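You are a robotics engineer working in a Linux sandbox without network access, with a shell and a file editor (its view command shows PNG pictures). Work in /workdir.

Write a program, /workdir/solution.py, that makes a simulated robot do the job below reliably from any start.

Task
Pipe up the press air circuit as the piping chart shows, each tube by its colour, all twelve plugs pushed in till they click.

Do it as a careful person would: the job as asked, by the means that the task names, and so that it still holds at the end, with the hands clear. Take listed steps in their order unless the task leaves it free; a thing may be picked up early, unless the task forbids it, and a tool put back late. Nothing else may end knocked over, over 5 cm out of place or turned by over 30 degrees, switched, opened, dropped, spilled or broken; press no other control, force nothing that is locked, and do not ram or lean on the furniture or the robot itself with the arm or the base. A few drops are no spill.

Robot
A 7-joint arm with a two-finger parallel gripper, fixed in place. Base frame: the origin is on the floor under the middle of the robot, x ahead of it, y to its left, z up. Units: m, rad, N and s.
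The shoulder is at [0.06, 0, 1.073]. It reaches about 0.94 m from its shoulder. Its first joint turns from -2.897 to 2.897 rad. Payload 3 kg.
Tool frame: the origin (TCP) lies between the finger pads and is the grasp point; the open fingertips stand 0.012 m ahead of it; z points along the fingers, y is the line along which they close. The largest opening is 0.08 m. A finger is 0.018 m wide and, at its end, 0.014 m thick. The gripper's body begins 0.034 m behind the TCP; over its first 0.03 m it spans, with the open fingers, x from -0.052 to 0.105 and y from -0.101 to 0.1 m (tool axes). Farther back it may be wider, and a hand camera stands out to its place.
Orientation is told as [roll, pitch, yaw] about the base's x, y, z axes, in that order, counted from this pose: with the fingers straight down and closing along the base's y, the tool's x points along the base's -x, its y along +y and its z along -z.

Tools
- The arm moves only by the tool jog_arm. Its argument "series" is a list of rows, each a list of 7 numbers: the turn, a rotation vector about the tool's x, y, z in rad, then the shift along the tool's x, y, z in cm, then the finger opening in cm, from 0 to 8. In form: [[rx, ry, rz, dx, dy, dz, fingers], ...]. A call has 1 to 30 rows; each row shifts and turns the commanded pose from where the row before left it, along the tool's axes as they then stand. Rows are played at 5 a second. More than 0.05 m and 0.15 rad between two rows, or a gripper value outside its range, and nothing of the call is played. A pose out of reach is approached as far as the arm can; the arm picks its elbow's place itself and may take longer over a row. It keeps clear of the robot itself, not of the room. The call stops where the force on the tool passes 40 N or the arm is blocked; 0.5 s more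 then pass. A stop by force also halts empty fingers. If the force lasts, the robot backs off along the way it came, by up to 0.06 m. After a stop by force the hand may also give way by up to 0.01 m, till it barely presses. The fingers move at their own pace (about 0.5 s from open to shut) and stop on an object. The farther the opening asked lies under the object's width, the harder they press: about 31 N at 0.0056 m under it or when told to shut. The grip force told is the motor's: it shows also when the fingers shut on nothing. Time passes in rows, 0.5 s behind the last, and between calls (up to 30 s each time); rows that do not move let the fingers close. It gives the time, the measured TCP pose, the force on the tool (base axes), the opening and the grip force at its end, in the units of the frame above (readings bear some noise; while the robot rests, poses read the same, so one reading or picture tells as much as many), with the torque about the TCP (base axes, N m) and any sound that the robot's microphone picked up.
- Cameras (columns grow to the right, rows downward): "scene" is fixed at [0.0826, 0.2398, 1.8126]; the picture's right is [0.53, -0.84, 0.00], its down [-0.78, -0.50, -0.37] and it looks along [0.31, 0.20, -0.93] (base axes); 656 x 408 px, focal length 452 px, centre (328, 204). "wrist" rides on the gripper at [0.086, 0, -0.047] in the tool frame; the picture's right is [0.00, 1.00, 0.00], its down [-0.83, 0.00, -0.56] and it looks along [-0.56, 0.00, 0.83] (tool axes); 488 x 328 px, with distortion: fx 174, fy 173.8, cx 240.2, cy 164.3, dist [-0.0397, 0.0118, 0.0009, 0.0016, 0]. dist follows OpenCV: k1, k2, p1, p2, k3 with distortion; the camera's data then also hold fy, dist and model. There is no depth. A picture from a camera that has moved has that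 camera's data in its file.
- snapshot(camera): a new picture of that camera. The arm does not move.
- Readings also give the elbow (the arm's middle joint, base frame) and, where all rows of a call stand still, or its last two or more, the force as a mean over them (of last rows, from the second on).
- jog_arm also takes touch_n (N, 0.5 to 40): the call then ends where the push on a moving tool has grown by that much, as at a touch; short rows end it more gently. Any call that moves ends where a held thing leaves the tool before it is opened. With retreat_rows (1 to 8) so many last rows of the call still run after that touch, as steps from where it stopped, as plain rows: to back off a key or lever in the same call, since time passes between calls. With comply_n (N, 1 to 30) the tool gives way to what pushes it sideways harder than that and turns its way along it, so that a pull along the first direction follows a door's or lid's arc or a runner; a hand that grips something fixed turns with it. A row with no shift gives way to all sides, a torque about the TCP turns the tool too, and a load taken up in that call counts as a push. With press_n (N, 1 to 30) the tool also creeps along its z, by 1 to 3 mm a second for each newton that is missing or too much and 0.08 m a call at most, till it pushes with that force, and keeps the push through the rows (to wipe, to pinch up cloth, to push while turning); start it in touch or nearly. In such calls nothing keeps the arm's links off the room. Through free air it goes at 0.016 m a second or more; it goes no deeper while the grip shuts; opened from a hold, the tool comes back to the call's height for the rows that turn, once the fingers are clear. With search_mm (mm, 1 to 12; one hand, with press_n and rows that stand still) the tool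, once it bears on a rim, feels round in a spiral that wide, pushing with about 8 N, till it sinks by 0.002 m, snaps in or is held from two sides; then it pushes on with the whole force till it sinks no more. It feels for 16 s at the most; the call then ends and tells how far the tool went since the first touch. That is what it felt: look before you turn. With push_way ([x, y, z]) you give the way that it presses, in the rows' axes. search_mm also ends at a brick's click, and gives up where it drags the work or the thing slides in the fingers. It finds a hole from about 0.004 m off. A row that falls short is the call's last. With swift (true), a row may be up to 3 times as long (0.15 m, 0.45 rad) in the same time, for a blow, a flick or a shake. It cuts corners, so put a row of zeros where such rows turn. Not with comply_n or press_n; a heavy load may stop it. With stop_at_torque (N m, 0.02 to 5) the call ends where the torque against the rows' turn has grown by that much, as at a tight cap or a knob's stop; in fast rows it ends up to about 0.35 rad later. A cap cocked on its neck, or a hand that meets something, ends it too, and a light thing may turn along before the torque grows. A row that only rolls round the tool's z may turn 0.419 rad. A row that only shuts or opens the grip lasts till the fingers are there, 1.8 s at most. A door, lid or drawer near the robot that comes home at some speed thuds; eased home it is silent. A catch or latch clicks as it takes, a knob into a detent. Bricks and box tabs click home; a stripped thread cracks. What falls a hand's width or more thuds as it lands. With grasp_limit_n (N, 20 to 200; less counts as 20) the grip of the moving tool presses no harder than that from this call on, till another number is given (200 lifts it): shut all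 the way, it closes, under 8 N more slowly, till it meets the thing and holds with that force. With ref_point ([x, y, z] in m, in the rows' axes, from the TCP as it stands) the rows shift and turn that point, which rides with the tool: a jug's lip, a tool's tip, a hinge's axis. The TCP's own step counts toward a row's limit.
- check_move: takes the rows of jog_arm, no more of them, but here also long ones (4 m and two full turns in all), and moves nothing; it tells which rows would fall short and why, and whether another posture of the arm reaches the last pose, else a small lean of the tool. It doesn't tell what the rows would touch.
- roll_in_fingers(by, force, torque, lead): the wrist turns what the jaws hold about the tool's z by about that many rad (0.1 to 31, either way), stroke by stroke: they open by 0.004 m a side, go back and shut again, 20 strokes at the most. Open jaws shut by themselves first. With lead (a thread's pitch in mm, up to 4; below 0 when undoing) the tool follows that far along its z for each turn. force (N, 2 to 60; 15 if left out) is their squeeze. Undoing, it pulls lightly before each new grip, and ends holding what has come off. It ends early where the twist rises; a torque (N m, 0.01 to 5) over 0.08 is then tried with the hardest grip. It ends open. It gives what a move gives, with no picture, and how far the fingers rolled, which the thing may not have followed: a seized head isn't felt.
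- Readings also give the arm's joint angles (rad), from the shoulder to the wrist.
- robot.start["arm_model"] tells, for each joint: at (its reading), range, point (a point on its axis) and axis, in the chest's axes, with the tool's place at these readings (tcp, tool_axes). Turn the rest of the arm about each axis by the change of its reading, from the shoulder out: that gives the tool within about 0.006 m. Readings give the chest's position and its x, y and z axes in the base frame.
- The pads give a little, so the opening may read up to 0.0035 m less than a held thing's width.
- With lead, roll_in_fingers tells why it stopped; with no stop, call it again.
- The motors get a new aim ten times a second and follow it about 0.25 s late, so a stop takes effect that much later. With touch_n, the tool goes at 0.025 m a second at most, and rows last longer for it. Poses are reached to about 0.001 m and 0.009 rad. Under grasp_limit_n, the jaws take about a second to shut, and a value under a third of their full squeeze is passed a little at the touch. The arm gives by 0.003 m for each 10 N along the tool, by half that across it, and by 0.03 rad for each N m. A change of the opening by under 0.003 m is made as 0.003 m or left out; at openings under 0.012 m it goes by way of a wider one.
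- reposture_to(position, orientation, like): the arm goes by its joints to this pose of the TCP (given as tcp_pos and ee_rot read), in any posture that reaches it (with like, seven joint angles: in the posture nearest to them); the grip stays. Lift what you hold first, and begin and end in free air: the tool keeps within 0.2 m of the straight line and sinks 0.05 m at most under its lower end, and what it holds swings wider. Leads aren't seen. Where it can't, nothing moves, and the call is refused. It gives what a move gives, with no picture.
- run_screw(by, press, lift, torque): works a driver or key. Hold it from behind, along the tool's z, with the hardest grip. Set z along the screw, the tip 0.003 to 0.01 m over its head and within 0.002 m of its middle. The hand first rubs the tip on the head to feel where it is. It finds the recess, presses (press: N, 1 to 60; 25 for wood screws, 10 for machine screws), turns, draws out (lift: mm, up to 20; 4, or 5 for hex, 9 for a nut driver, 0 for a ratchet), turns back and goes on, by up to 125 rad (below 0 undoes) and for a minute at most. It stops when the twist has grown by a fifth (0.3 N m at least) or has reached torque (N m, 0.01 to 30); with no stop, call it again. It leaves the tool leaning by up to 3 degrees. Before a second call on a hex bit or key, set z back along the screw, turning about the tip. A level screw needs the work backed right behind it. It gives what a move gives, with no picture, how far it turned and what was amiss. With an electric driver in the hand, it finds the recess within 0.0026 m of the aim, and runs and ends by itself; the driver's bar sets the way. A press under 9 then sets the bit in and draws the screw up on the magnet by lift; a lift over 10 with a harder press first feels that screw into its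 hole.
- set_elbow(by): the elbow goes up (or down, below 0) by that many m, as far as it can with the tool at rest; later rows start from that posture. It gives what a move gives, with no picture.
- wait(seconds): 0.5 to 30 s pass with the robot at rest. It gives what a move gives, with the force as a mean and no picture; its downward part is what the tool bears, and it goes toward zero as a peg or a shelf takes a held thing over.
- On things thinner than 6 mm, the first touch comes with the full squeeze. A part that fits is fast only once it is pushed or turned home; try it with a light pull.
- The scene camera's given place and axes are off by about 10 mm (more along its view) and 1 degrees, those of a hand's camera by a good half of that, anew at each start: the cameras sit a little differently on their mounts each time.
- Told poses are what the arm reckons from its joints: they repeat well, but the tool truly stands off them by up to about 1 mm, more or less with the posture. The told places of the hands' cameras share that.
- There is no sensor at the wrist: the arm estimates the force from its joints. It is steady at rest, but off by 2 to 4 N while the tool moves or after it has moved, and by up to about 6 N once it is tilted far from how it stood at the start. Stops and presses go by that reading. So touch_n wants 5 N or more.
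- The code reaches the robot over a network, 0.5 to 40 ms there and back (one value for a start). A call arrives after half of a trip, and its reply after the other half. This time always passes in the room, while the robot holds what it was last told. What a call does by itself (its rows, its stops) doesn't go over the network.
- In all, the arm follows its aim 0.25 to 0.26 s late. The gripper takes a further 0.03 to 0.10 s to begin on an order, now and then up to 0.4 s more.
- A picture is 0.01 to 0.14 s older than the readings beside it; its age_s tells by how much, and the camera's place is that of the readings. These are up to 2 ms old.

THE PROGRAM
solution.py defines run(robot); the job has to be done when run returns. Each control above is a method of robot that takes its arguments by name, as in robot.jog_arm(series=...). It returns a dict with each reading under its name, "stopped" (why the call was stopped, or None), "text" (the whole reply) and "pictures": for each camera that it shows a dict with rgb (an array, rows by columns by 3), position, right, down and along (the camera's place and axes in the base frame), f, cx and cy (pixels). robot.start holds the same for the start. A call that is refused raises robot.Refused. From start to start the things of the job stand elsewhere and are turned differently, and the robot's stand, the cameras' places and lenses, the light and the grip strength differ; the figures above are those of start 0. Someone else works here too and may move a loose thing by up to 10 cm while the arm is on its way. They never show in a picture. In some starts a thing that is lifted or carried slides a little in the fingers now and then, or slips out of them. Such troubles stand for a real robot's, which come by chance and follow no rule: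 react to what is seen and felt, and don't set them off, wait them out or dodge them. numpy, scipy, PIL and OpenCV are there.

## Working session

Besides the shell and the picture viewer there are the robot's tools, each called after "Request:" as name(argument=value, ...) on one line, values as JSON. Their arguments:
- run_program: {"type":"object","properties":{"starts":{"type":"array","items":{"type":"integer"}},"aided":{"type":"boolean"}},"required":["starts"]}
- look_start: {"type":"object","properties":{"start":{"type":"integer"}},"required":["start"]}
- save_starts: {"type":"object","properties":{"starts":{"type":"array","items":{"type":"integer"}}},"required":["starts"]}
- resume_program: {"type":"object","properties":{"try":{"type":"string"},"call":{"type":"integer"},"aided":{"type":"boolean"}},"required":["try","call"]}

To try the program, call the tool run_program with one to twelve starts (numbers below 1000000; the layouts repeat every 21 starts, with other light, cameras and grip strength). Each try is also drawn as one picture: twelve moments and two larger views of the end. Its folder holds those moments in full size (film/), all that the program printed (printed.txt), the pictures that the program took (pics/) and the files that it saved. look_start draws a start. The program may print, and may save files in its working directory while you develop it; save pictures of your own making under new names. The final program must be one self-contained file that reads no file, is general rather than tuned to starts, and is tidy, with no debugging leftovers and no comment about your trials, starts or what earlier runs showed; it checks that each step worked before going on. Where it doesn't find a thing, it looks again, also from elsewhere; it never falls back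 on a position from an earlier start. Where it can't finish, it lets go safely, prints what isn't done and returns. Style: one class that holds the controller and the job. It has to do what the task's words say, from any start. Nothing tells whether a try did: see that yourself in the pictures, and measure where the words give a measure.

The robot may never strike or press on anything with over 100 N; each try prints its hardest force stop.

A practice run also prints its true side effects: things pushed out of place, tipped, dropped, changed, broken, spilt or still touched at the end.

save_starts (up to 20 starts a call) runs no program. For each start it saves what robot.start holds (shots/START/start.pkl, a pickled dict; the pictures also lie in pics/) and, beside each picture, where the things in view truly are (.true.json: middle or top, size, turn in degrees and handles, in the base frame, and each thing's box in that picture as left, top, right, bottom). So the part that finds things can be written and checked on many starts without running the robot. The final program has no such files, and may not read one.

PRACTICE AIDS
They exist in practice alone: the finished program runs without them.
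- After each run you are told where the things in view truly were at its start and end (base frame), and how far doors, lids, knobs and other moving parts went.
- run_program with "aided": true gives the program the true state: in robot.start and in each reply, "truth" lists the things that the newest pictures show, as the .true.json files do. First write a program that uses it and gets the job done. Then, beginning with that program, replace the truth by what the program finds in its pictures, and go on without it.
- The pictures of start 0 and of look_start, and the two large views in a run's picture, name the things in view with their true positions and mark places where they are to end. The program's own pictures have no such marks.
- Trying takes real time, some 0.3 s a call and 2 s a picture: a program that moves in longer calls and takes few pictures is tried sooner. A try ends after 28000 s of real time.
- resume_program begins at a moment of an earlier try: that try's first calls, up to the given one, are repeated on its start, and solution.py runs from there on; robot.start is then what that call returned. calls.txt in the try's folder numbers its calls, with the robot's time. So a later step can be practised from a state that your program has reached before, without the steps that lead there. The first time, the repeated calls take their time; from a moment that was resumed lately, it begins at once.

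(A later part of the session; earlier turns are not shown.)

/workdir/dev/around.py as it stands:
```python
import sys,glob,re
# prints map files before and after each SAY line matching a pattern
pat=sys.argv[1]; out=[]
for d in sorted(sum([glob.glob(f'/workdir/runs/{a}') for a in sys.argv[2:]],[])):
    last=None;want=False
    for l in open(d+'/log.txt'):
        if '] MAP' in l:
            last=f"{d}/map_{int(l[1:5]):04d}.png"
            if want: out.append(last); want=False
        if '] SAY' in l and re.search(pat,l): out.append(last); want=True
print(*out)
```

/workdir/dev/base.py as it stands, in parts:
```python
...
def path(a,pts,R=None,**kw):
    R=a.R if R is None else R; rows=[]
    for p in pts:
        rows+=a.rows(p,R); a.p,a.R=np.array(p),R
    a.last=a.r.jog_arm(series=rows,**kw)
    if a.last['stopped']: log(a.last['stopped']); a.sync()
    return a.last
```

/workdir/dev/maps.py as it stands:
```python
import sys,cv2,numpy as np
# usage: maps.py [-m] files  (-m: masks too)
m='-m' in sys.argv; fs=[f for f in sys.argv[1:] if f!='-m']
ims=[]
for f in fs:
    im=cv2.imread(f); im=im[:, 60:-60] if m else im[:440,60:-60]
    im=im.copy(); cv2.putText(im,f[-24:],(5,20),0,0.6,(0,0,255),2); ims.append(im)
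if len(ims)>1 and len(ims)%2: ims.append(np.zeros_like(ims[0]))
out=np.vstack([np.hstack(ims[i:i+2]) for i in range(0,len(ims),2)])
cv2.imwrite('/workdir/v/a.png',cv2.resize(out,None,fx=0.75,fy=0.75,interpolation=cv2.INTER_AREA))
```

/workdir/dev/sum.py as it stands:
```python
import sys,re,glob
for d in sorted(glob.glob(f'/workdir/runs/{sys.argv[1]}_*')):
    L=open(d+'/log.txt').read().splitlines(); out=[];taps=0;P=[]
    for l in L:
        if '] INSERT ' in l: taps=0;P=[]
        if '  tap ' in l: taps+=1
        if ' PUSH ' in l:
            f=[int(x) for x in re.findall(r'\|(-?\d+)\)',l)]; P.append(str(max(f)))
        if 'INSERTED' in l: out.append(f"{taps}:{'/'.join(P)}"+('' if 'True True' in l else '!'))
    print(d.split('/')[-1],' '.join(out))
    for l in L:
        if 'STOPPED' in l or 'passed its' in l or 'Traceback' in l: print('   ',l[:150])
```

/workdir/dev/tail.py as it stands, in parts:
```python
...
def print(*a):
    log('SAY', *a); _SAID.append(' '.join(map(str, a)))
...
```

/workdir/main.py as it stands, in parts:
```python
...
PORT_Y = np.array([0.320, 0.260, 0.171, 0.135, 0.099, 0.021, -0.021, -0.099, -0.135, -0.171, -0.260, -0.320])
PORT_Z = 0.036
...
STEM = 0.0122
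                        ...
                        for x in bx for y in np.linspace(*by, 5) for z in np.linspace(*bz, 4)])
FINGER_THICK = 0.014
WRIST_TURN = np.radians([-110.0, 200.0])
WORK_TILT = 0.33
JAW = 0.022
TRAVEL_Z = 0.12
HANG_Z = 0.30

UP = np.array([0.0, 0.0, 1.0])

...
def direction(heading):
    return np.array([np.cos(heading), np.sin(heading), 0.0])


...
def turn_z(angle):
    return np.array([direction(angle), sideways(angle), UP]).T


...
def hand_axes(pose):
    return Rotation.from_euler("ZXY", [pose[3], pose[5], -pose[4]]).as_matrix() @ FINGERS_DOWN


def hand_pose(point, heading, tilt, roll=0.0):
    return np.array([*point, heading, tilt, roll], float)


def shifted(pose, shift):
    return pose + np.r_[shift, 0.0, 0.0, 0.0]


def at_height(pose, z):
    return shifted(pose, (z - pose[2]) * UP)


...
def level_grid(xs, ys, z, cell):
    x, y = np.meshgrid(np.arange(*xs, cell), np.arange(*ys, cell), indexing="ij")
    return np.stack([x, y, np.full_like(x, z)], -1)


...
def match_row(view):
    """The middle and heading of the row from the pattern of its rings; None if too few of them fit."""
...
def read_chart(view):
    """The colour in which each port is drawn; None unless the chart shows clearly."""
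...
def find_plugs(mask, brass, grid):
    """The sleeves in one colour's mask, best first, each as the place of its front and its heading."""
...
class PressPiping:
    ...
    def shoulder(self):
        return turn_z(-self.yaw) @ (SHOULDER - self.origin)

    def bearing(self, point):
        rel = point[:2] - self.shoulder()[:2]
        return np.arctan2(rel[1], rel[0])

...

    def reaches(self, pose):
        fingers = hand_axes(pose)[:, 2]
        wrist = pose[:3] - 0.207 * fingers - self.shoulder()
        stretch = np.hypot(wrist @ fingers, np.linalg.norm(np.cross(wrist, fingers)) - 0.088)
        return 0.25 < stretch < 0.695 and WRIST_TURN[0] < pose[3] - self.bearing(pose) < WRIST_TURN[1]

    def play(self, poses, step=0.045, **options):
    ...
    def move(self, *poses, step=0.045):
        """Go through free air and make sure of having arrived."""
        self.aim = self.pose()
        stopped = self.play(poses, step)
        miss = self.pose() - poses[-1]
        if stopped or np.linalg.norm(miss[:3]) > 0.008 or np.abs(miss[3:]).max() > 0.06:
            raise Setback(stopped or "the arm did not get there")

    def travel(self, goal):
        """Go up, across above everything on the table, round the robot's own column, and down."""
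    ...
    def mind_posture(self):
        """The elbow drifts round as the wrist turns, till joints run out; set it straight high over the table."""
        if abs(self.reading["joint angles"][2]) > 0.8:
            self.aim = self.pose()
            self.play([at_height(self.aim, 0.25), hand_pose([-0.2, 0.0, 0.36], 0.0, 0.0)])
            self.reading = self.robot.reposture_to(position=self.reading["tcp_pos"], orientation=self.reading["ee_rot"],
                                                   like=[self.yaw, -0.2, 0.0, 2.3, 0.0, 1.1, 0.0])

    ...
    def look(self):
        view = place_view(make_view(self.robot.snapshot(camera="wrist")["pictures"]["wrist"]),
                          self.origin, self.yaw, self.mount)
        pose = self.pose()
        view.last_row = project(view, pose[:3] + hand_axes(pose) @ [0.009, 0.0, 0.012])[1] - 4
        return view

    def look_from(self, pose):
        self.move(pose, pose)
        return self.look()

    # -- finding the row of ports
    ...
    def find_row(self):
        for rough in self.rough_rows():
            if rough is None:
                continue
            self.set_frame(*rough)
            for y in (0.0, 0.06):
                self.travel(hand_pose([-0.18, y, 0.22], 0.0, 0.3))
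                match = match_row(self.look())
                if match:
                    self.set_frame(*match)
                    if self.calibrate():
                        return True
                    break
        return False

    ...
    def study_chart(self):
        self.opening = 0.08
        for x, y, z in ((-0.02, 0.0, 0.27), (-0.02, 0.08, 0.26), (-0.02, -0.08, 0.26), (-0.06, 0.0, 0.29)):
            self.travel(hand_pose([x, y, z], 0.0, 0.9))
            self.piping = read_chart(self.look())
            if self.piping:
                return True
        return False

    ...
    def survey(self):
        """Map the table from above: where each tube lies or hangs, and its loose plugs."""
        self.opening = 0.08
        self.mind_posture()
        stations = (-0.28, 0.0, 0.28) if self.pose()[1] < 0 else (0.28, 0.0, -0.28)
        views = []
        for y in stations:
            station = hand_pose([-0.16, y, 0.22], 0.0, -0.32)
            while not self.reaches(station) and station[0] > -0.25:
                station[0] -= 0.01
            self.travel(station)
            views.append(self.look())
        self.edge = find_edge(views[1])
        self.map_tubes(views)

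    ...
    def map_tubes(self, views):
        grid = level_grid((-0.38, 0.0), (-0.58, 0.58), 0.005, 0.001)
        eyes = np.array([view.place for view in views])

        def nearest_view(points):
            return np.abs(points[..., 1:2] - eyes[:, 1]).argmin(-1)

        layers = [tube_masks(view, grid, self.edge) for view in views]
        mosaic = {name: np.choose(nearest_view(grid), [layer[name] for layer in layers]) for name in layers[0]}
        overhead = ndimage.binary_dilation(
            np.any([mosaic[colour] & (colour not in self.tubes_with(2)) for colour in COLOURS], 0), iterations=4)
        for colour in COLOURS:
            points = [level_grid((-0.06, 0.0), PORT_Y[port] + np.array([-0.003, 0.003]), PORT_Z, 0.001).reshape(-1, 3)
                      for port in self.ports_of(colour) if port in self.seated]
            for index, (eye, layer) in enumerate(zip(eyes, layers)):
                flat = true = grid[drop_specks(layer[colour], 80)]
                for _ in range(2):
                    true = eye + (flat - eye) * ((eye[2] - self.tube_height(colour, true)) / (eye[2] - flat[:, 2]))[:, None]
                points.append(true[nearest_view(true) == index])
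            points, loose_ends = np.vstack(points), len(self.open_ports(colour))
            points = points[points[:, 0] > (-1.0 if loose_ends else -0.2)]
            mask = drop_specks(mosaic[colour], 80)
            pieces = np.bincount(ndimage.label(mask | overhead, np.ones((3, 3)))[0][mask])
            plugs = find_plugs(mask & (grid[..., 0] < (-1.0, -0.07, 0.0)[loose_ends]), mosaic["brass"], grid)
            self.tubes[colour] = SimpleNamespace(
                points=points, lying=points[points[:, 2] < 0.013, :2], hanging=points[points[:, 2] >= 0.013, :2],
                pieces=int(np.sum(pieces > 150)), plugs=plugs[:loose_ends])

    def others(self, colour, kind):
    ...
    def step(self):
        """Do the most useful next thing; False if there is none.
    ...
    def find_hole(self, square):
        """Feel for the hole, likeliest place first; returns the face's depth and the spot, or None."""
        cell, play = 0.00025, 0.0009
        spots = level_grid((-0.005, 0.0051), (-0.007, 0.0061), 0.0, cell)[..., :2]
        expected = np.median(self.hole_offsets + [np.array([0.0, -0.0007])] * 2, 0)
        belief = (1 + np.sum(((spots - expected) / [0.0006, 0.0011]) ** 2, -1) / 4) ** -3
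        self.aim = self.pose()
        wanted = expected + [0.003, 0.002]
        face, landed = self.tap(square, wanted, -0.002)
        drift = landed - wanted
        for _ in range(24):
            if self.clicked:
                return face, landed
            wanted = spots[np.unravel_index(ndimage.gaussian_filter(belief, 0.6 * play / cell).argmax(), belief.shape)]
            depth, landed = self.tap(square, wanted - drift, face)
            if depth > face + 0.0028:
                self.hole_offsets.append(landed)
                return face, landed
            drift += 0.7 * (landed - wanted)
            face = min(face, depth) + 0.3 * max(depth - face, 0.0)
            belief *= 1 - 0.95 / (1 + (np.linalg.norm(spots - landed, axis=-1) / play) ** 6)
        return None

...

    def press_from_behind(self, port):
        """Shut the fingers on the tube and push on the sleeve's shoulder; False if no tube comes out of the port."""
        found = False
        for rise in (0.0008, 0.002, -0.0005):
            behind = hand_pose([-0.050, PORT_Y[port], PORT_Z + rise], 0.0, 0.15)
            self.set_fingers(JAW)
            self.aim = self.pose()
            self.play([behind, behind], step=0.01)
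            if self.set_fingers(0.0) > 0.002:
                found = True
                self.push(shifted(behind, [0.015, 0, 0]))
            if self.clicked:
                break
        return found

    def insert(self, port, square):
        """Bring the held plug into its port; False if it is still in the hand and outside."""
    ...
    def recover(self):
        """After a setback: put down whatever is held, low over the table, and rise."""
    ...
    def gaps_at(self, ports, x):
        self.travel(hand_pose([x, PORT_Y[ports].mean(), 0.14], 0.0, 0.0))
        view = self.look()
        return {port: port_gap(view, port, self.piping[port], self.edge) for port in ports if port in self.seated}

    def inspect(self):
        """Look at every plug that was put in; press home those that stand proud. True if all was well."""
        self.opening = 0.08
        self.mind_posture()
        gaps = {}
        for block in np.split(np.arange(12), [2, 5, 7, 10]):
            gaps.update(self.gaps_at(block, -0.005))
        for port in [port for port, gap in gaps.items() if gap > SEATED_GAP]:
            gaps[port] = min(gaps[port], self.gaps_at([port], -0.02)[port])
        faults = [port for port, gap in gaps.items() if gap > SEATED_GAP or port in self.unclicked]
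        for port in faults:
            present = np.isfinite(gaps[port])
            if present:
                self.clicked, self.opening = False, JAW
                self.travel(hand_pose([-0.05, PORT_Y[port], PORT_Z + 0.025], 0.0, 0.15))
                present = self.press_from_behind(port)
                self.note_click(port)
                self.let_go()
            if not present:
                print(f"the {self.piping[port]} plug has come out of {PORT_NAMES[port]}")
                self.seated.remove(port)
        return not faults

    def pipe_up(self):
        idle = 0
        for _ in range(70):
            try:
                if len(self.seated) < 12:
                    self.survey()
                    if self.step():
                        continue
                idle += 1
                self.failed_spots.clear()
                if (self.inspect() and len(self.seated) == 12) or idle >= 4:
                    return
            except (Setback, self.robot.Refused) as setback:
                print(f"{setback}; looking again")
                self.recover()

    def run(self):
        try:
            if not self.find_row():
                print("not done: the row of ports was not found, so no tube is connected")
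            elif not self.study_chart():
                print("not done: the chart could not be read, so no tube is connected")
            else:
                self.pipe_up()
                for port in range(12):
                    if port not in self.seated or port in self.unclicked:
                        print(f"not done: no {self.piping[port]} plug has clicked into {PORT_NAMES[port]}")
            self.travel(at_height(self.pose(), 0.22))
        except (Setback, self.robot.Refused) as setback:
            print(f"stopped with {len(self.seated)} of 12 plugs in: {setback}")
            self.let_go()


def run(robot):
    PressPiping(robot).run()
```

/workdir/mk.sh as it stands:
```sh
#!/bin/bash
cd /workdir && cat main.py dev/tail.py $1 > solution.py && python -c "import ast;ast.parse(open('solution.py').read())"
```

```bash
cd /workdir && cp main.py dev/main_018.py && python - <<'E'
s=open('main.py').read()
def rep(a,b):
    global s
    assert s.count(a)==1,(s.count(a),a)
    s=s.replace(a,b)
rep('''    def reaches(self, pose):
        fingers = hand_axes(pose)[:, 2]
        wrist = pose[:3] - 0.207 * fingers - self.shoulder()
        stretch = np.hypot(wrist @ fingers, np.linalg.norm(np.cross(wrist, fingers)) - 0.088)
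        return 0.25 < stretch < 0.695 and WRIST_TURN[0] < pose[3] - self.bearing(pose) < WRIST_TURN[1]
''','''    def stretch(self, pose):
        """How far the wrist is from the shoulder."""
        fingers = hand_axes(pose)[:, 2]
        wrist = pose[:3] - 0.207 * fingers - self.shoulder()
        return np.hypot(wrist @ fingers, np.linalg.norm(np.cross(wrist, fingers)) - 0.088)

    def reaches(self, pose):
        return 0.25 < self.stretch(pose) < STRETCH and WRIST_TURN[0] < pose[3] - self.bearing(pose) < WRIST_TURN[1]

    def within_reach(self, pose):
        return shifted(pose, min(0.0, STRETCH - self.stretch(pose)) * direction(self.bearing(pose)))
''')
rep("FINGER_THICK = 0.014\n","FINGER_THICK = 0.014\nSTRETCH = 0.70\n")
rep("HANG_Z = 0.30\n","HANG_Z = 0.30\nREST = np.array([-0.2, 0.0, 0.36, 0.0, 0.0, 0.0])\n")
rep('''        stopped = self.play(poses, step)
''','''        stopped = self.play([*map(self.within_reach, poses[:-1]), poses[-1]], step)
''')
rep("self.play([at_height(self.aim, 0.25), hand_pose([-0.2, 0.0, 0.36], 0.0, 0.0)])","self.play([self.within_reach(at_height(self.aim, 0.25)), REST])")
rep('''    def look_from(self, pose):
        self.move(pose, pose)
        return self.look()
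''','''    def look_from(self, pose):
        self.travel(self.within_reach(pose))
        return self.look()
''')
rep('''                self.travel(hand_pose([-0.18, y, 0.22], 0.0, 0.3))
                match = match_row(self.look())
''','''                match = match_row(self.look_from(hand_pose([-0.18, y, 0.22], 0.0, 0.3)))
''')
rep('''            self.travel(hand_pose([x, y, z], 0.0, 0.9))
            self.piping = read_chart(self.look())
''','''            self.piping = read_chart(self.look_from(hand_pose([x, y, z], 0.0, 0.9)))
''')
rep('''        views = []
        for y in stations:
            station = hand_pose([-0.16, y, 0.22], 0.0, -0.32)
            while not self.reaches(station) and station[0] > -0.25:
                station[0] -= 0.01
            self.travel(station)
            views.append(self.look())
''','''        views = [self.look_from(hand_pose([-0.16, y, 0.22], 0.0, -0.32)) for y in stations]
''')
rep('''        self.travel(hand_pose([x, PORT_Y[ports].mean(), 0.14], 0.0, 0.0))
        view = self.look()
''','''        view = self.look_from(hand_pose([x, PORT_Y[ports].mean(), 0.14], 0.0, 0.0))
''')
rep('''            plugs = find_plugs(mask & (grid[..., 0] < (-1.0, -0.07, 0.0)[loose_ends]), mosaic["brass"], grid)
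            self.tubes[colour] = SimpleNamespace(
                points=points, lying=points[points[:, 2] < 0.013, :2], hanging=points[points[:, 2] >= 0.013, :2],
                pieces=int(np.sum(pieces > 150)), plugs=plugs[:loose_ends])
''','''            clear_of_ports = grid[..., 0] < (-1.0, -0.07, 0.0)[loose_ends]
            plugs = find_plugs(mask & clear_of_ports, mosaic["brass"], grid)[:loose_ends]
            stem = level_grid((0.0, STEM), (-0.002, 0.0021), 0.0, 0.001).reshape(-1, 3)
            body = np.vstack([points] + [plug.front + stem @ turn_z(plug.heading).T for plug in plugs])
            self.tubes[colour] = SimpleNamespace(
                points=points, lying=body[body[:, 2] < 0.013, :2], hanging=body[body[:, 2] >= 0.013, :2],
                pieces=int(np.sum(pieces > 150)), plugs=plugs)
''')
rep('''        """Feel for the hole, likeliest place first; returns the face's depth and the spot, or None."""
''','''        """Feel for the hole, likeliest place first; returns the face's depth and the spot, or None.

        The fingers centre the plug well, but the tube may have tipped it up between them.
        """
''')
rep('''        spots = level_grid((-0.005, 0.0051), (-0.007, 0.0061), 0.0, cell)[..., :2]
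''','''        spots = level_grid((-0.005, 0.0051), (-0.009, 0.0061), 0.0, cell)[..., :2]
''')
rep('''        belief = (1 + np.sum(((spots - expected) / [0.0006, 0.0011]) ** 2, -1) / 4) ** -3
''','''        aside, above = np.moveaxis(spots - expected, -1, 0)
        belief = (1 + (aside / 0.0012) ** 2) ** -2.5 / (1 + (above / np.where(above < 0, 0.0016, 0.0011)) ** 2)
''')
rep('''            behind = hand_pose([-0.050, PORT_Y[port], PORT_Z + rise], 0.0, 0.15)
''','''            behind = shifted(self.behind(port), rise * UP)
''')
rep('''    def press_from_behind(self, port):''','''    def behind(self, port):
        """The pose astride the tube behind a plug; at a far port the hand leans more, to reach."""
        pose = hand_pose([-0.05, PORT_Y[port], PORT_Z], 0.0, 0.15)
        return pose if self.reaches(shifted(pose, [0.01, 0, 0])) else hand_pose(pose[:3], 0.0, WORK_TILT)

    def press_from_behind(self, port):''')
rep("self.travel(hand_pose([-0.05, PORT_Y[port], PORT_Z + 0.025], 0.0, 0.15))","self.travel(shifted(self.behind(port), 0.025 * UP))")
i=s.index('    def pipe_up(self):'); j=s.index('    def run(self):')
s=s[:i]+'''    def pipe_up(self):
        inspections = 0
        for _ in range(70):
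            try:
                if len(self.seated) < 12:
                    self.survey()
                    if self.step():
                        continue
                if inspections == 4:
                    return
                inspections += 1
                self.failed_spots.clear()
                if self.inspect() and len(self.seated) == 12:
                    return
            except (Setback, self.robot.Refused) as setback:
                print(f"{setback}; looking again")
                self.recover()

'''+s[j:]
rep("            self.travel(at_height(self.pose(), 0.22))\n","            self.travel(REST if self.piping else at_height(self.pose(), REST[2]))\n")
open('main.py','w').write(s)
E
./mk.sh; python - <<'E'
import numpy as np
from scipy import ndimage
import sys; sys.path.insert(0,'/workdir')
from main import level_grid
cell,play=0.00025,0.0009
spots = level_grid((-0.005, 0.0051), (-0.009, 0.0061), 0.0, cell)[..., :2]
aside, above = np.moveaxis(spots - [0,-0.0007], -1, 0)
belief = (1 + (aside / 0.0012) ** 2) ** -2.5 / (1 + (above / np.where(above < 0, 0.0016, 0.0011)) ** 2)
o=[]
for _ in range(24):
    w = spots[np.unravel_index(ndimage.gaussian_filter(belief, 0.6 * play / cell).argmax(), belief.shape)]
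    o.append('(%.1f %.1f)'%tuple(w*1000)); belief *= 1 - 0.95 / (1 + (np.linalg.norm(spots - w, axis=-1) / play) ** 6)
print(*o)
E
```

```text
(0.0 -0.7) (0.0 -2.2) (0.0 0.5) (0.0 -3.7) (-1.0 -1.0) (1.0 -1.0) (0.0 2.0) (0.0 -5.2) (-1.0 -2.5) (1.0 -2.5) (-1.0 0.5) (1.0 0.5) (0.0 -7.0) (0.0 3.5) (0.0 -9.0) (0.0 5.3) (-1.0 -4.2) (1.0 -4.2) (-2.0 -0.7) (2.0 -0.7) (0.0 -1.5) (-1.0 2.0) (1.0 2.0) (-0.7 -6.0)
```

Request:
run_program(starts=[18,39,23,24,32,37])

```text
start 18: the program ran to its end; ended at 666 s after 447 calls; force stops 0; side effects: none; picture: runs/020_start18/film.png
truly, at the start (base frame, m): yellow air tube middle [0.123, 0.554, 0.744]; yellow plug middle [0.015, 0.663, 0.747], turned -136.0 degrees; yellow plug middle [0.231, 0.445, 0.747], turned 45.0 degrees; blue air tube middle [0.192, 0.684, 0.744]; blue plug middle [0.059, 0.761, 0.747], turned 60.0 degrees; blue plug middle [0.325, 0.608, 0.747], turned -121.0 degrees; red air tube middle [0.323, 0.726, 0.744]; red plug middle [0.227, 0.846, 0.747], turned -142.0 degrees; red plug middle [0.418, 0.606, 0.747], turned 39.0 degrees; green air tube middle [0.607, 0.226, 0.744]; green plug middle [0.549, 0.368, 0.747], turned 23.0 degrees; green plug middle [0.664, 0.084, 0.747], turned -159.0 degrees; black air tube middle [0.51, 0.292, 0.744]; black plug middle [0.41, 0.408, 0.747], turned 41.0 degrees; black plug middle [0.61, 0.176, 0.747], turned -140.0 degrees; white air tube middle [0.563, 0.402, 0.744]
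truly, at the end (base frame, m): yellow air tube middle [0.304, 0.676, 0.767]; yellow plug middle [0.318, 0.772, 0.776], turned -37.0 degrees; yellow plug middle [0.406, 0.683, 0.776], turned -113.0 degrees; blue air tube middle [0.399, 0.577, 0.77]; blue plug middle [0.487, 0.602, 0.776], turned 133.0 degrees; blue plug middle [0.433, 0.658, 0.776], turned 131.0 degrees; red air tube middle [0.272, 0.711, 0.77]; red plug middle [0.275, 0.813, 0.776], turned -44.0 degrees; red plug middle [0.381, 0.708, 0.776], turned -143.0 degrees; green air tube middle [0.612, 0.381, 0.772]; green plug middle [0.598, 0.492, 0.776], turned -47.0 degrees; green plug middle [0.728, 0.361, 0.776], turned -107.0 degrees; black air tube middle [0.595, 0.383, 0.766]; black plug middle [0.687, 0.404, 0.776], turned -36.0 degrees; black plug middle [0.623, 0.467, 0.776], turned -134.0 degrees; white air tube middle [0.483, 0.491, 0.768]
seated 12 calls 447 t 666 cpu 25 drawing the red tube away from the blocks|drawing the red tube away from the blocks|laying the yellow tube where its plugs are free

start 39: the program ran to its end; ended at 732 s after 489 calls; force stops 0; side effects: none; picture: runs/020_start39/film.png
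truly, at the start (base frame, m): yellow air tube middle [0.123, 0.554, 0.744]; yellow plug middle [0.015, 0.663, 0.747], turned -136.0 degrees; yellow plug middle [0.231, 0.445, 0.747], turned 45.0 degrees; blue air tube middle [0.192, 0.684, 0.744]; blue plug middle [0.059, 0.761, 0.747], turned 60.0 degrees; blue plug middle [0.325, 0.608, 0.747], turned -121.0 degrees; red air tube middle [0.323, 0.726, 0.744]; red plug middle [0.227, 0.846, 0.747], turned -142.0 degrees; red plug middle [0.418, 0.606, 0.747], turned 39.0 degrees; green air tube middle [0.607, 0.226, 0.744]; green plug middle [0.549, 0.368, 0.747], turned 23.0 degrees; green plug middle [0.664, 0.084, 0.747], turned -159.0 degrees; black air tube middle [0.51, 0.292, 0.744]; black plug middle [0.41, 0.408, 0.747], turned 41.0 degrees; black plug middle [0.61, 0.176, 0.747], turned -140.0 degrees; white air tube middle [0.563, 0.402, 0.744]
truly, at the end (base frame, m): yellow air tube middle [0.305, 0.674, 0.769]; yellow plug middle [0.407, 0.683, 0.776], turned 134.0 degrees; yellow plug middle [0.318, 0.771, 0.776], turned 136.0 degrees; blue air tube middle [0.398, 0.577, 0.769]; blue plug middle [0.487, 0.602, 0.776], turned -39.0 degrees; blue plug middle [0.432, 0.657, 0.776], turned -60.0 degrees; red air tube middle [0.272, 0.711, 0.771]; red plug middle [0.381, 0.708, 0.776], turned 130.0 degrees; red plug middle [0.276, 0.813, 0.776], turned 131.0 degrees; green air tube middle [0.611, 0.38, 0.773]; green plug middle [0.597, 0.492, 0.776], turned -45.0 degrees; green plug middle [0.728, 0.361, 0.776], turned -90.0 degrees; black air tube middle [0.595, 0.382, 0.767]; black plug middle [0.686, 0.403, 0.776], turned 130.0 degrees; black plug middle [0.623, 0.467, 0.776], turned 136.0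 degrees; white air tube middle [0.483, 0.49, 0.772]
seated 12 calls 489 t 732 cpu 27 drawing the red tube away from the blocks|drawing the red tube away from the blocks|laying the white tube where its plugs are free|laying the yellow tube where its plugs are free|laying the yellow tube where its plugs are free|the fingers missed the yellow tube; looking again|laying the red tube where its plugs are free

start 23: the program ran to its end; ended at 738 s after 495 calls; force stops 0; side effects: none; picture: runs/020_start23/film.png
truly, at the start (base frame, m): yellow air tube middle [0.182, 0.662, 0.744]; yellow plug middle [0.038, 0.717, 0.747], turned -112.0 degrees; yellow plug middle [0.325, 0.607, 0.747], turned 69.0 degrees; blue air tube middle [0.18, 0.608, 0.746]; blue plug middle [0.12, 0.749, 0.747], turned -151.0 degrees; blue plug middle [0.241, 0.467, 0.748], turned 8.0 degrees; red air tube middle [0.222, 0.553, 0.746]; red plug middle [0.077, 0.604, 0.748], turned -104.0 degrees; red plug middle [0.365, 0.499, 0.747], turned 64.0 degrees; green air tube middle [0.45, 0.25, 0.747]; green plug middle [0.377, 0.385, 0.747], turned -148.0 degrees; green plug middle [0.522, 0.114, 0.747], turned 24.0 degrees; black air tube middle [0.428, 0.26, 0.744]; black plug middle [0.286, 0.318, 0.747], turned 65.0 degrees; black plug middle [0.574, 0.212, 0.747], turned -107.0 degrees; white air tube middle [0.533, 0.297, 0.744]
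truly, at the end (base frame, m): yellow air tube middle [0.304, 0.604, 0.773]; yellow plug middle [0.407, 0.612, 0.776], turned 139.0 degrees; yellow plug middle [0.318, 0.7, 0.776], turned 136.0 degrees; blue air tube middle [0.405, 0.497, 0.773]; blue plug middle [0.487, 0.531, 0.776], turned 141.0 degrees; blue plug middle [0.432, 0.587, 0.776], turned 132.0 degrees; red air tube middle [0.278, 0.635, 0.771]; red plug middle [0.276, 0.743, 0.776], turned 136.0 degrees; red plug middle [0.381, 0.638, 0.776], turned 132.0 degrees; green air tube middle [0.618, 0.306, 0.768]; green plug middle [0.598, 0.421, 0.776], turned 138.0 degrees; green plug middle [0.728, 0.291, 0.776], turned 131.0 degrees; black air tube middle [0.595, 0.31, 0.774]; black plug middle [0.687, 0.333, 0.776], turned -42.0 degrees; black plug middle [0.623, 0.396, 0.776], turned 154.0 degrees; white air tube middle [0.485, 0.421, 0.768]
seated 12 calls 495 t 738 cpu 28 laying the green tube where its plugs are free|laying the green tube where its plugs are free|laying the black tube where its plugs are free|laying the black tube where its plugs are free|drawing the white tube away from the blocks|laying the white tube where its plugs are free|the fingers missed the white tube; looking again

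start 24: the program ran to its end; ended at 716 s after 475 calls; force stops 0; side effects: none; picture: runs/020_start24/film.png
truly, at the start (base frame, m): yellow air tube middle [0.257, 0.539, 0.744]; yellow plug middle [0.116, 0.599, 0.747], turned -110.0 degrees; yellow plug middle [0.391, 0.465, 0.747], turned 56.0 degrees; blue air tube middle [0.153, 0.513, 0.744]; blue plug middle [0.057, 0.633, 0.747], turned 39.0 degrees; blue plug middle [0.248, 0.392, 0.747], turned -142.0 degrees; red air tube middle [0.193, 0.597, 0.748]; red plug middle [0.122, 0.734, 0.747], turned 25.0 degrees; red plug middle [0.265, 0.461, 0.747], turned -150.0 degrees; green air tube middle [0.404, 0.211, 0.744]; green plug middle [0.295, 0.319, 0.747], turned 46.0 degrees; green plug middle [0.513, 0.103, 0.747], turned -136.0 degrees; black air tube middle [0.49, 0.278, 0.744]; black plug middle [0.386, 0.391, 0.747], turned 43.0 degrees; black plug middle [0.593, 0.165, 0.747], turned -138.0 degrees; white air tube middle [0.556, 0.37, 0.744]
truly, at the end (base frame, m): yellow air tube middle [0.269, 0.64, 0.773]; yellow plug middle [0.372, 0.648, 0.776], turned 138.0 degrees; yellow plug middle [0.284, 0.737, 0.776], turned 134.0 degrees; blue air tube middle [0.363, 0.541, 0.769]; blue plug middle [0.452, 0.567, 0.776], turned -39.0 degrees; blue plug middle [0.397, 0.622, 0.776], turned 137.0 degrees; red air tube middle [0.239, 0.673, 0.77]; red plug middle [0.346, 0.673, 0.776], turned 135.0 degrees; red plug middle [0.24, 0.778, 0.776], turned 135.0 degrees; green air tube middle [0.577, 0.346, 0.773]; green plug middle [0.563, 0.457, 0.776], turned -47.0 degrees; green plug middle [0.693, 0.327, 0.776], turned 134.0 degrees; black air tube middle [0.559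, 0.346, 0.767]; black plug middle [0.588, 0.432, 0.776], turned -45.0 degrees; black plug middle [0.651, 0.368, 0.776], turned 150.0 degrees; white air tube middle [0.447, 0.455, 0.769]
seated 12 calls 475 t 716 cpu 27 drawing the white tube away from the blocks|laying the blue tube where its plugs are free|laying the blue tube where its plugs are free|the fingers missed the blue tube; looking again|laying the green tube where its plugs are free|laying the green tube where its plugs are free

start 32: the program ran to its end; ended at 822 s after 541 calls; force stops 0; side effects: none; picture: runs/020_start32/film.png
truly, at the start (base frame, m): yellow air tube middle [0.217, 0.524, 0.744]; yellow plug middle [0.109, 0.634, 0.747], turned -137.0 degrees; yellow plug middle [0.325, 0.415, 0.747], turned 45.0 degrees; blue air tube middle [0.274, 0.685, 0.744]; blue plug middle [0.17, 0.798, 0.747], turned 46.0 degrees; blue plug middle [0.378, 0.572, 0.747], turned -139.0 degrees; red air tube middle [0.278, 0.603, 0.744]; red plug middle [0.206, 0.739, 0.747], turned 31.0 degrees; red plug middle [0.342, 0.464, 0.747], turned -157.0 degrees; green air tube middle [0.521, 0.341, 0.744]; green plug middle [0.417, 0.454, 0.747], turned 43.0 degrees; green plug middle [0.625, 0.228, 0.747], turned -138.0 degrees; black air tube middle [0.516, 0.229, 0.744]; black plug middle [0.402, 0.332, 0.747], turned 48.0 degrees; black plug middle [0.63, 0.126, 0.747], turned -133.0 degrees; white air tube middle [0.643, 0.283, 0.744]
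truly, at the end (base frame, m): yellow air tube middle [0.34, 0.64, 0.768]; yellow plug middle [0.354, 0.736, 0.775], turned -31.0 degrees; yellow plug middle [0.442, 0.647, 0.776], turned 75.0 degrees; blue air tube middle [0.442, 0.533, 0.775]; blue plug middle [0.524, 0.567, 0.776], turned 143.0 degrees; blue plug middle [0.468, 0.622, 0.776], turned 145.0 degrees; red air tube middle [0.309, 0.676, 0.765]; red plug middle [0.416, 0.672, 0.776], turned 132.0 degrees; red plug middle [0.312, 0.778, 0.776], turned 137.0 degrees; green air tube middle [0.647, 0.345, 0.772]; green plug middle [0.633, 0.456, 0.776], turned -44.0 degrees; green plug middle [0.763, 0.326, 0.776], turned -136.0 degrees; black air tube middle [0.63, 0.346, 0.766]; black plug middle [0.658, 0.431, 0.776], turned -43.0 degrees; black plug middle [0.722, 0.368, 0.776], turned -50.0 degrees; white air tube middle [0.519, 0.456, 0.768]
seated 12 calls 541 t 822 cpu 32 drawing the blue tube away from the blocks|laying the yellow tube where its plugs are free|laying the yellow tube where its plugs are free|laying the white tube where its plugs are free|laying the blue tube where its plugs are free|laying the red tube where its plugs are free|laying the red tube where its plugs are free|the fingers missed the red tube; looking again|laying the black tube where its plugs are free|laying the red tube where its plugs are free|the fingers missed the red tube; looking again|laying the red tube where its plugs are free

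start 37: the program ran to its end; ended at 662 s after 463 calls; force stops 0; side effects: none; picture: runs/020_start37/film.png
truly, at the start (base frame, m): yellow air tube middle [0.098, 0.626, 0.744]; yellow plug middle [0.011, 0.752, 0.747], turned -146.0 degrees; yellow plug middle [0.186, 0.5, 0.747], turned 37.0 degrees; blue air tube middle [0.247, 0.54, 0.744]; blue plug middle [0.125, 0.633, 0.747], turned 52.0 degrees; blue plug middle [0.374, 0.453, 0.747], turned -123.0 degrees; red air tube middle [0.274, 0.696, 0.744]; red plug middle [0.198, 0.829, 0.747], turned -148.0 degrees; red plug middle [0.34, 0.558, 0.747], turned 23.0 degrees; green air tube middle [0.511, 0.19, 0.744]; green plug middle [0.405, 0.302, 0.747], turned 44.0 degrees; green plug middle [0.616, 0.079, 0.747], turned -138.0 degrees; black air tube middle [0.558, 0.351, 0.744]; black plug middle [0.429, 0.434, 0.747], turned 63.0 degrees; black plug middle [0.68, 0.258, 0.747], turned -135.0 degrees; white air tube middle [0.617, 0.303, 0.747]
truly, at the end (base frame, m): yellow air tube middle [0.268, 0.639, 0.77]; yellow plug middle [0.371, 0.648, 0.776], turned 137.0 degrees; yellow plug middle [0.283, 0.736, 0.776], turned 136.0 degrees; blue air tube middle [0.363, 0.541, 0.769]; blue plug middle [0.397, 0.622, 0.776], turned -42.0 degrees; blue plug middle [0.453, 0.567, 0.776], turned -72.0 degrees; red air tube middle [0.241, 0.671, 0.774]; red plug middle [0.345, 0.673, 0.776], turned 135.0 degrees; red plug middle [0.24, 0.778, 0.776], turned 134.0 degrees; green air tube middle [0.578, 0.345, 0.768]; green plug middle [0.563, 0.456, 0.776], turned -38.0 degrees; green plug middle [0.693, 0.327, 0.776], turned -85.0 degrees; black air tube middle [0.559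, 0.345, 0.77]; black plug middle [0.588, 0.431, 0.776], turned -42.0 degrees; black plug middle [0.651, 0.369, 0.776], turned -120.0 degrees; white air tube middle [0.448, 0.455, 0.769]
seated 12 calls 463 t 662 cpu 25 drawing the red tube away from the blocks|drawing the black tube away from the blocks|laying the red tube where its plugs are free
```

```bash
cd /workdir && python dev/sum.py 020 | cut -c1-200; grep -h -B2 "fingers missed" runs/020_*/log.txt | cut -c1-200; echo; grep -h -A1 "SAY laying" runs/020_*/log.txt | grep LOWER | cut -c1-130; python dev/maps.py $(python dev/around.py "fingers missed" "020_*" | tr ' ' '\n' | head -8)
```

```text
020_start18 2:18 2:18 2:10 2:15 2:14 2:18 2:21 2:11 2:18 2:12 2:19 2:9
020_start23 3:10 2:9 4:17 2:18 2:13 2:16 2:14 2:17 2:8 2:16 2:16 2:10
020_start24 2:20 2:10 2:18 2:15 2:10 2:18 2:13 2:14 2:22 2:19 2:12 2:10
020_start32 2:16 2:13 2:20 2:16 3:11 2:13 2:19 2:15 2:16 2:10 2:10 2:18
020_start37 2:10 2:18 2:20 4:18 3:17 2:13 2:19 2:12 2:20 2:16 2:9 5:19
020_start39 2:14 2:24 2:15 2:12 2:19 2:13 2:16 2:24 2:8 2:19 2:11 2:12
[ 380  570.1] SAY laying the white tube where its plugs are free
[ 383  579.8] LOWER [-308.6 -118.6   12.6  106.7    0.     0. ] [ 0.8  0.5 11.9  0.2 -0.  -0.1] [2.1 0.7 2. ] stopped in row 5: the force on the tool changed by as much a
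[ 384  581.1] SAY the fingers missed the white tube; looking again
--
[  90  146.8] SAY laying the blue tube where its plugs are free
[  93  155.3] LOWER [-266.5  166.    12.6   74.9    0.     0. ] [ 1.1  0.1 13.2 -0.1  0.  -0.3] [-2.  -2.   3.2] stopped in row 5: the force on the tool changed by as much a
[  94  156.6] SAY the fingers missed the blue tube; looking again
--
[ 300  463.4] SAY laying the red tube where its plugs are free
[ 303  472.7] LOWER [-306.3  248.5   12.6   99.4    0.     0. ] [ 0.9  0.1 14.5 -0.  -0.1  0. ] [-0.2  0.6  0.7] stopped in row 4: the force on the tool changed by as much a
[ 304  474.0] SAY the fingers missed the red tube; looking again
--
[ 449  683.7] SAY laying the red tube where its plugs are free
[ 452  692.7] LOWER [-307.3  247.1   12.6   93.4    0.     0. ] [ 0.1 -0.4 13.7  0.2  0.4 -0.3] [-1.8 -0.9  0.5] stopped in row 5: the force on the tool changed by as much a
[ 453  694.0] SAY the fingers missed the red tube; looking again
--
[ 302  456.3] SAY laying the yellow tube where its plugs are free
[ 304  463.9] LOWER [-98.7 165.4  20.7 -35.8   0.    0. ] [ 0.  -0.2  0.7 -0.  -0.1  0. ] [-0.4 -0.8  0. ] 
[ 305  465.2] SAY the fingers missed the yellow tube; looking again

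[ 274  406.6] LOWER [-167.7  252.    12.6  117.7    0.     0. ] [ 0.6 -0.1  0.2  0.1 -0.   0.2] [ 1.1 -0.1 -0.7] 
[ 256  369.2] LOWER [ -81.5 -317.5   25.1   -9.9    0.     0. ] [-0.3  0.4  0.  -0.1  0.1 -0.2] [ 0.1 -0.2  1.9] 
[ 269  392.6] LOWER [-165.2 -226.    12.6  -59.4    0.     0. ] [ 0.4  0.1  0.1 -0.  -0.1 -0.1] [1.5 0.8 1.1] 
[ 346  508.3] LOWER [-153.  -161.3   12.6  -59.     0.     0. ] [ 0.3  0.  -0.1  0.1 -0.   0. ] [0.2 0.8 1.6] 
[ 359  532.9] LOWER [-205.1 -137.7   12.6  113.3    0.     0. ] [ 0.2  0.8  0.4 -0.2  0.2  0.2] [ 2.2 -0.8  1.7] 
[ 383  579.8] LOWER [-308.6 -118.6   12.6  106.7    0.     0. ] [ 0.8  0.5 11.9  0.2 -0.  -0.1] [2.1 0.7 2. ] stopped in row 5: th
[  77  122.1] LOWER [-167.7  143.7   12.6  106.     0.     0. ] [ 0.  -0.1  0.5 -0.1 -0.1  0. ] [-1.3  0.1  1.4] 
[  93  155.3] LOWER [-266.5  166.    12.6   74.9    0.     0. ] [ 1.1  0.1 13.2 -0.1  0.  -0.3] [-2.  -2.   3.2] stopped in row 5:
[ 351  530.0] LOWER [-150.5 -235.3   12.6  110.7    0.     0. ] [-0.   0.1 -0.3 -0.  -0.1  0. ] [-1.7 -1.7  1.2] 
[ 364  556.3] LOWER [-154.7 -268.1   12.6  -50.5    0.     0. ] [0.2 0.3 1.  0.1 0.1 0. ] [-1.9 -0.6  0.6] 
[  75  111.6] LOWER [-90.3 157.1  22.7 -32.2   0.    0. ] [-0.1 -0.5  0.5  0.1 -0.  -0.2] [0.8 0.2 2. ] 
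[  88  134.5] LOWER [-75.6 140.8  26.3 -15.4   0.    0. ] [-0.2  0.6 -0.4  0.1  0.1 -0.1] [-0.4 -0.4  0.7] 
[ 132  201.5] LOWER [-186.4   51.    12.6   96.3    0.     0. ] [ 0.8  0.6 -0.1 -0.1 -0.   0. ] [-1.1  0.5  1.3] 
[ 211  321.6] LOWER [-180.   158.3   12.6  125.3    0.     0. ] [-0.3  0.6  0.1 -0.   0.1  0.2] [-1.3  0.1  1.1] 
[ 288  443.6] LOWER [-261.1  330.8   12.6   95.2    0.     0. ] [-0.5 -0.5  0.8 -0.1  0.4  0. ] [0.8 1.  0.8] 
[ 303  472.7] LOWER [-306.3  248.5   12.6   99.4    0.     0. ] [ 0.9  0.1 14.5 -0.  -0.1  0. ] [-0.2  0.6  0.7] stopped in row 4:
[ 346  538.9] LOWER [-141.7 -182.1   12.6  120.     0.     0. ] [-0.8 -0.4  0.1 -0.3 -0.1  0.1] [-0.7  0.3  0.4] 
[ 452  692.7] LOWER [-307.3  247.1   12.6   93.4    0.     0. ] [ 0.1 -0.4 13.7  0.2  0.4 -0.3] [-1.8 -0.9  0.5] stopped in row 5:
[ 463  713.5] LOWER [-96.7 184.3  21.9 -11.8   0.    0. ] [ 0.4 -0.4 -0.8  0.2 -0.1  0. ] [-1.3 -1.8  2.6] 
[ 377  539.6] LOWER [-133.3  163.8   12.6   62.9    0.     0. ] [-0.8  0.3 -0.  -0.3 -0.  -0.1] [-0.5 -0.9 -0.4] 
[  85  135.3] LOWER [-169.3   46.5   12.6   87.9    0.     0. ] [ 0.   0.3 -0.1  0.2  0.1  0. ] [ 0.3 -2.3 -0.1] 
[ 291  438.4] LOWER [-110.6  175.8   17.7  141.6    0.     0. ] [ 0.6 -0.2 -0.  -0.  -0.2  0.1] [ 0.3  0.1 -0.7] 
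[ 304  463.9] LOWER [-98.7 165.4  20.7 -35.8   0.    0. ] [ 0.  -0.2  0.7 -0.  -0.1  0. ] [-0.4 -0.8  0. ] 
[ 413  619.1] LOWER [-143.9  155.3   12.6   59.7    0.     0. ] [ 0.5 -0.5 -0.3 -0.1 -0.1  0. ] [-1.3 -0.8  1. ] 
```

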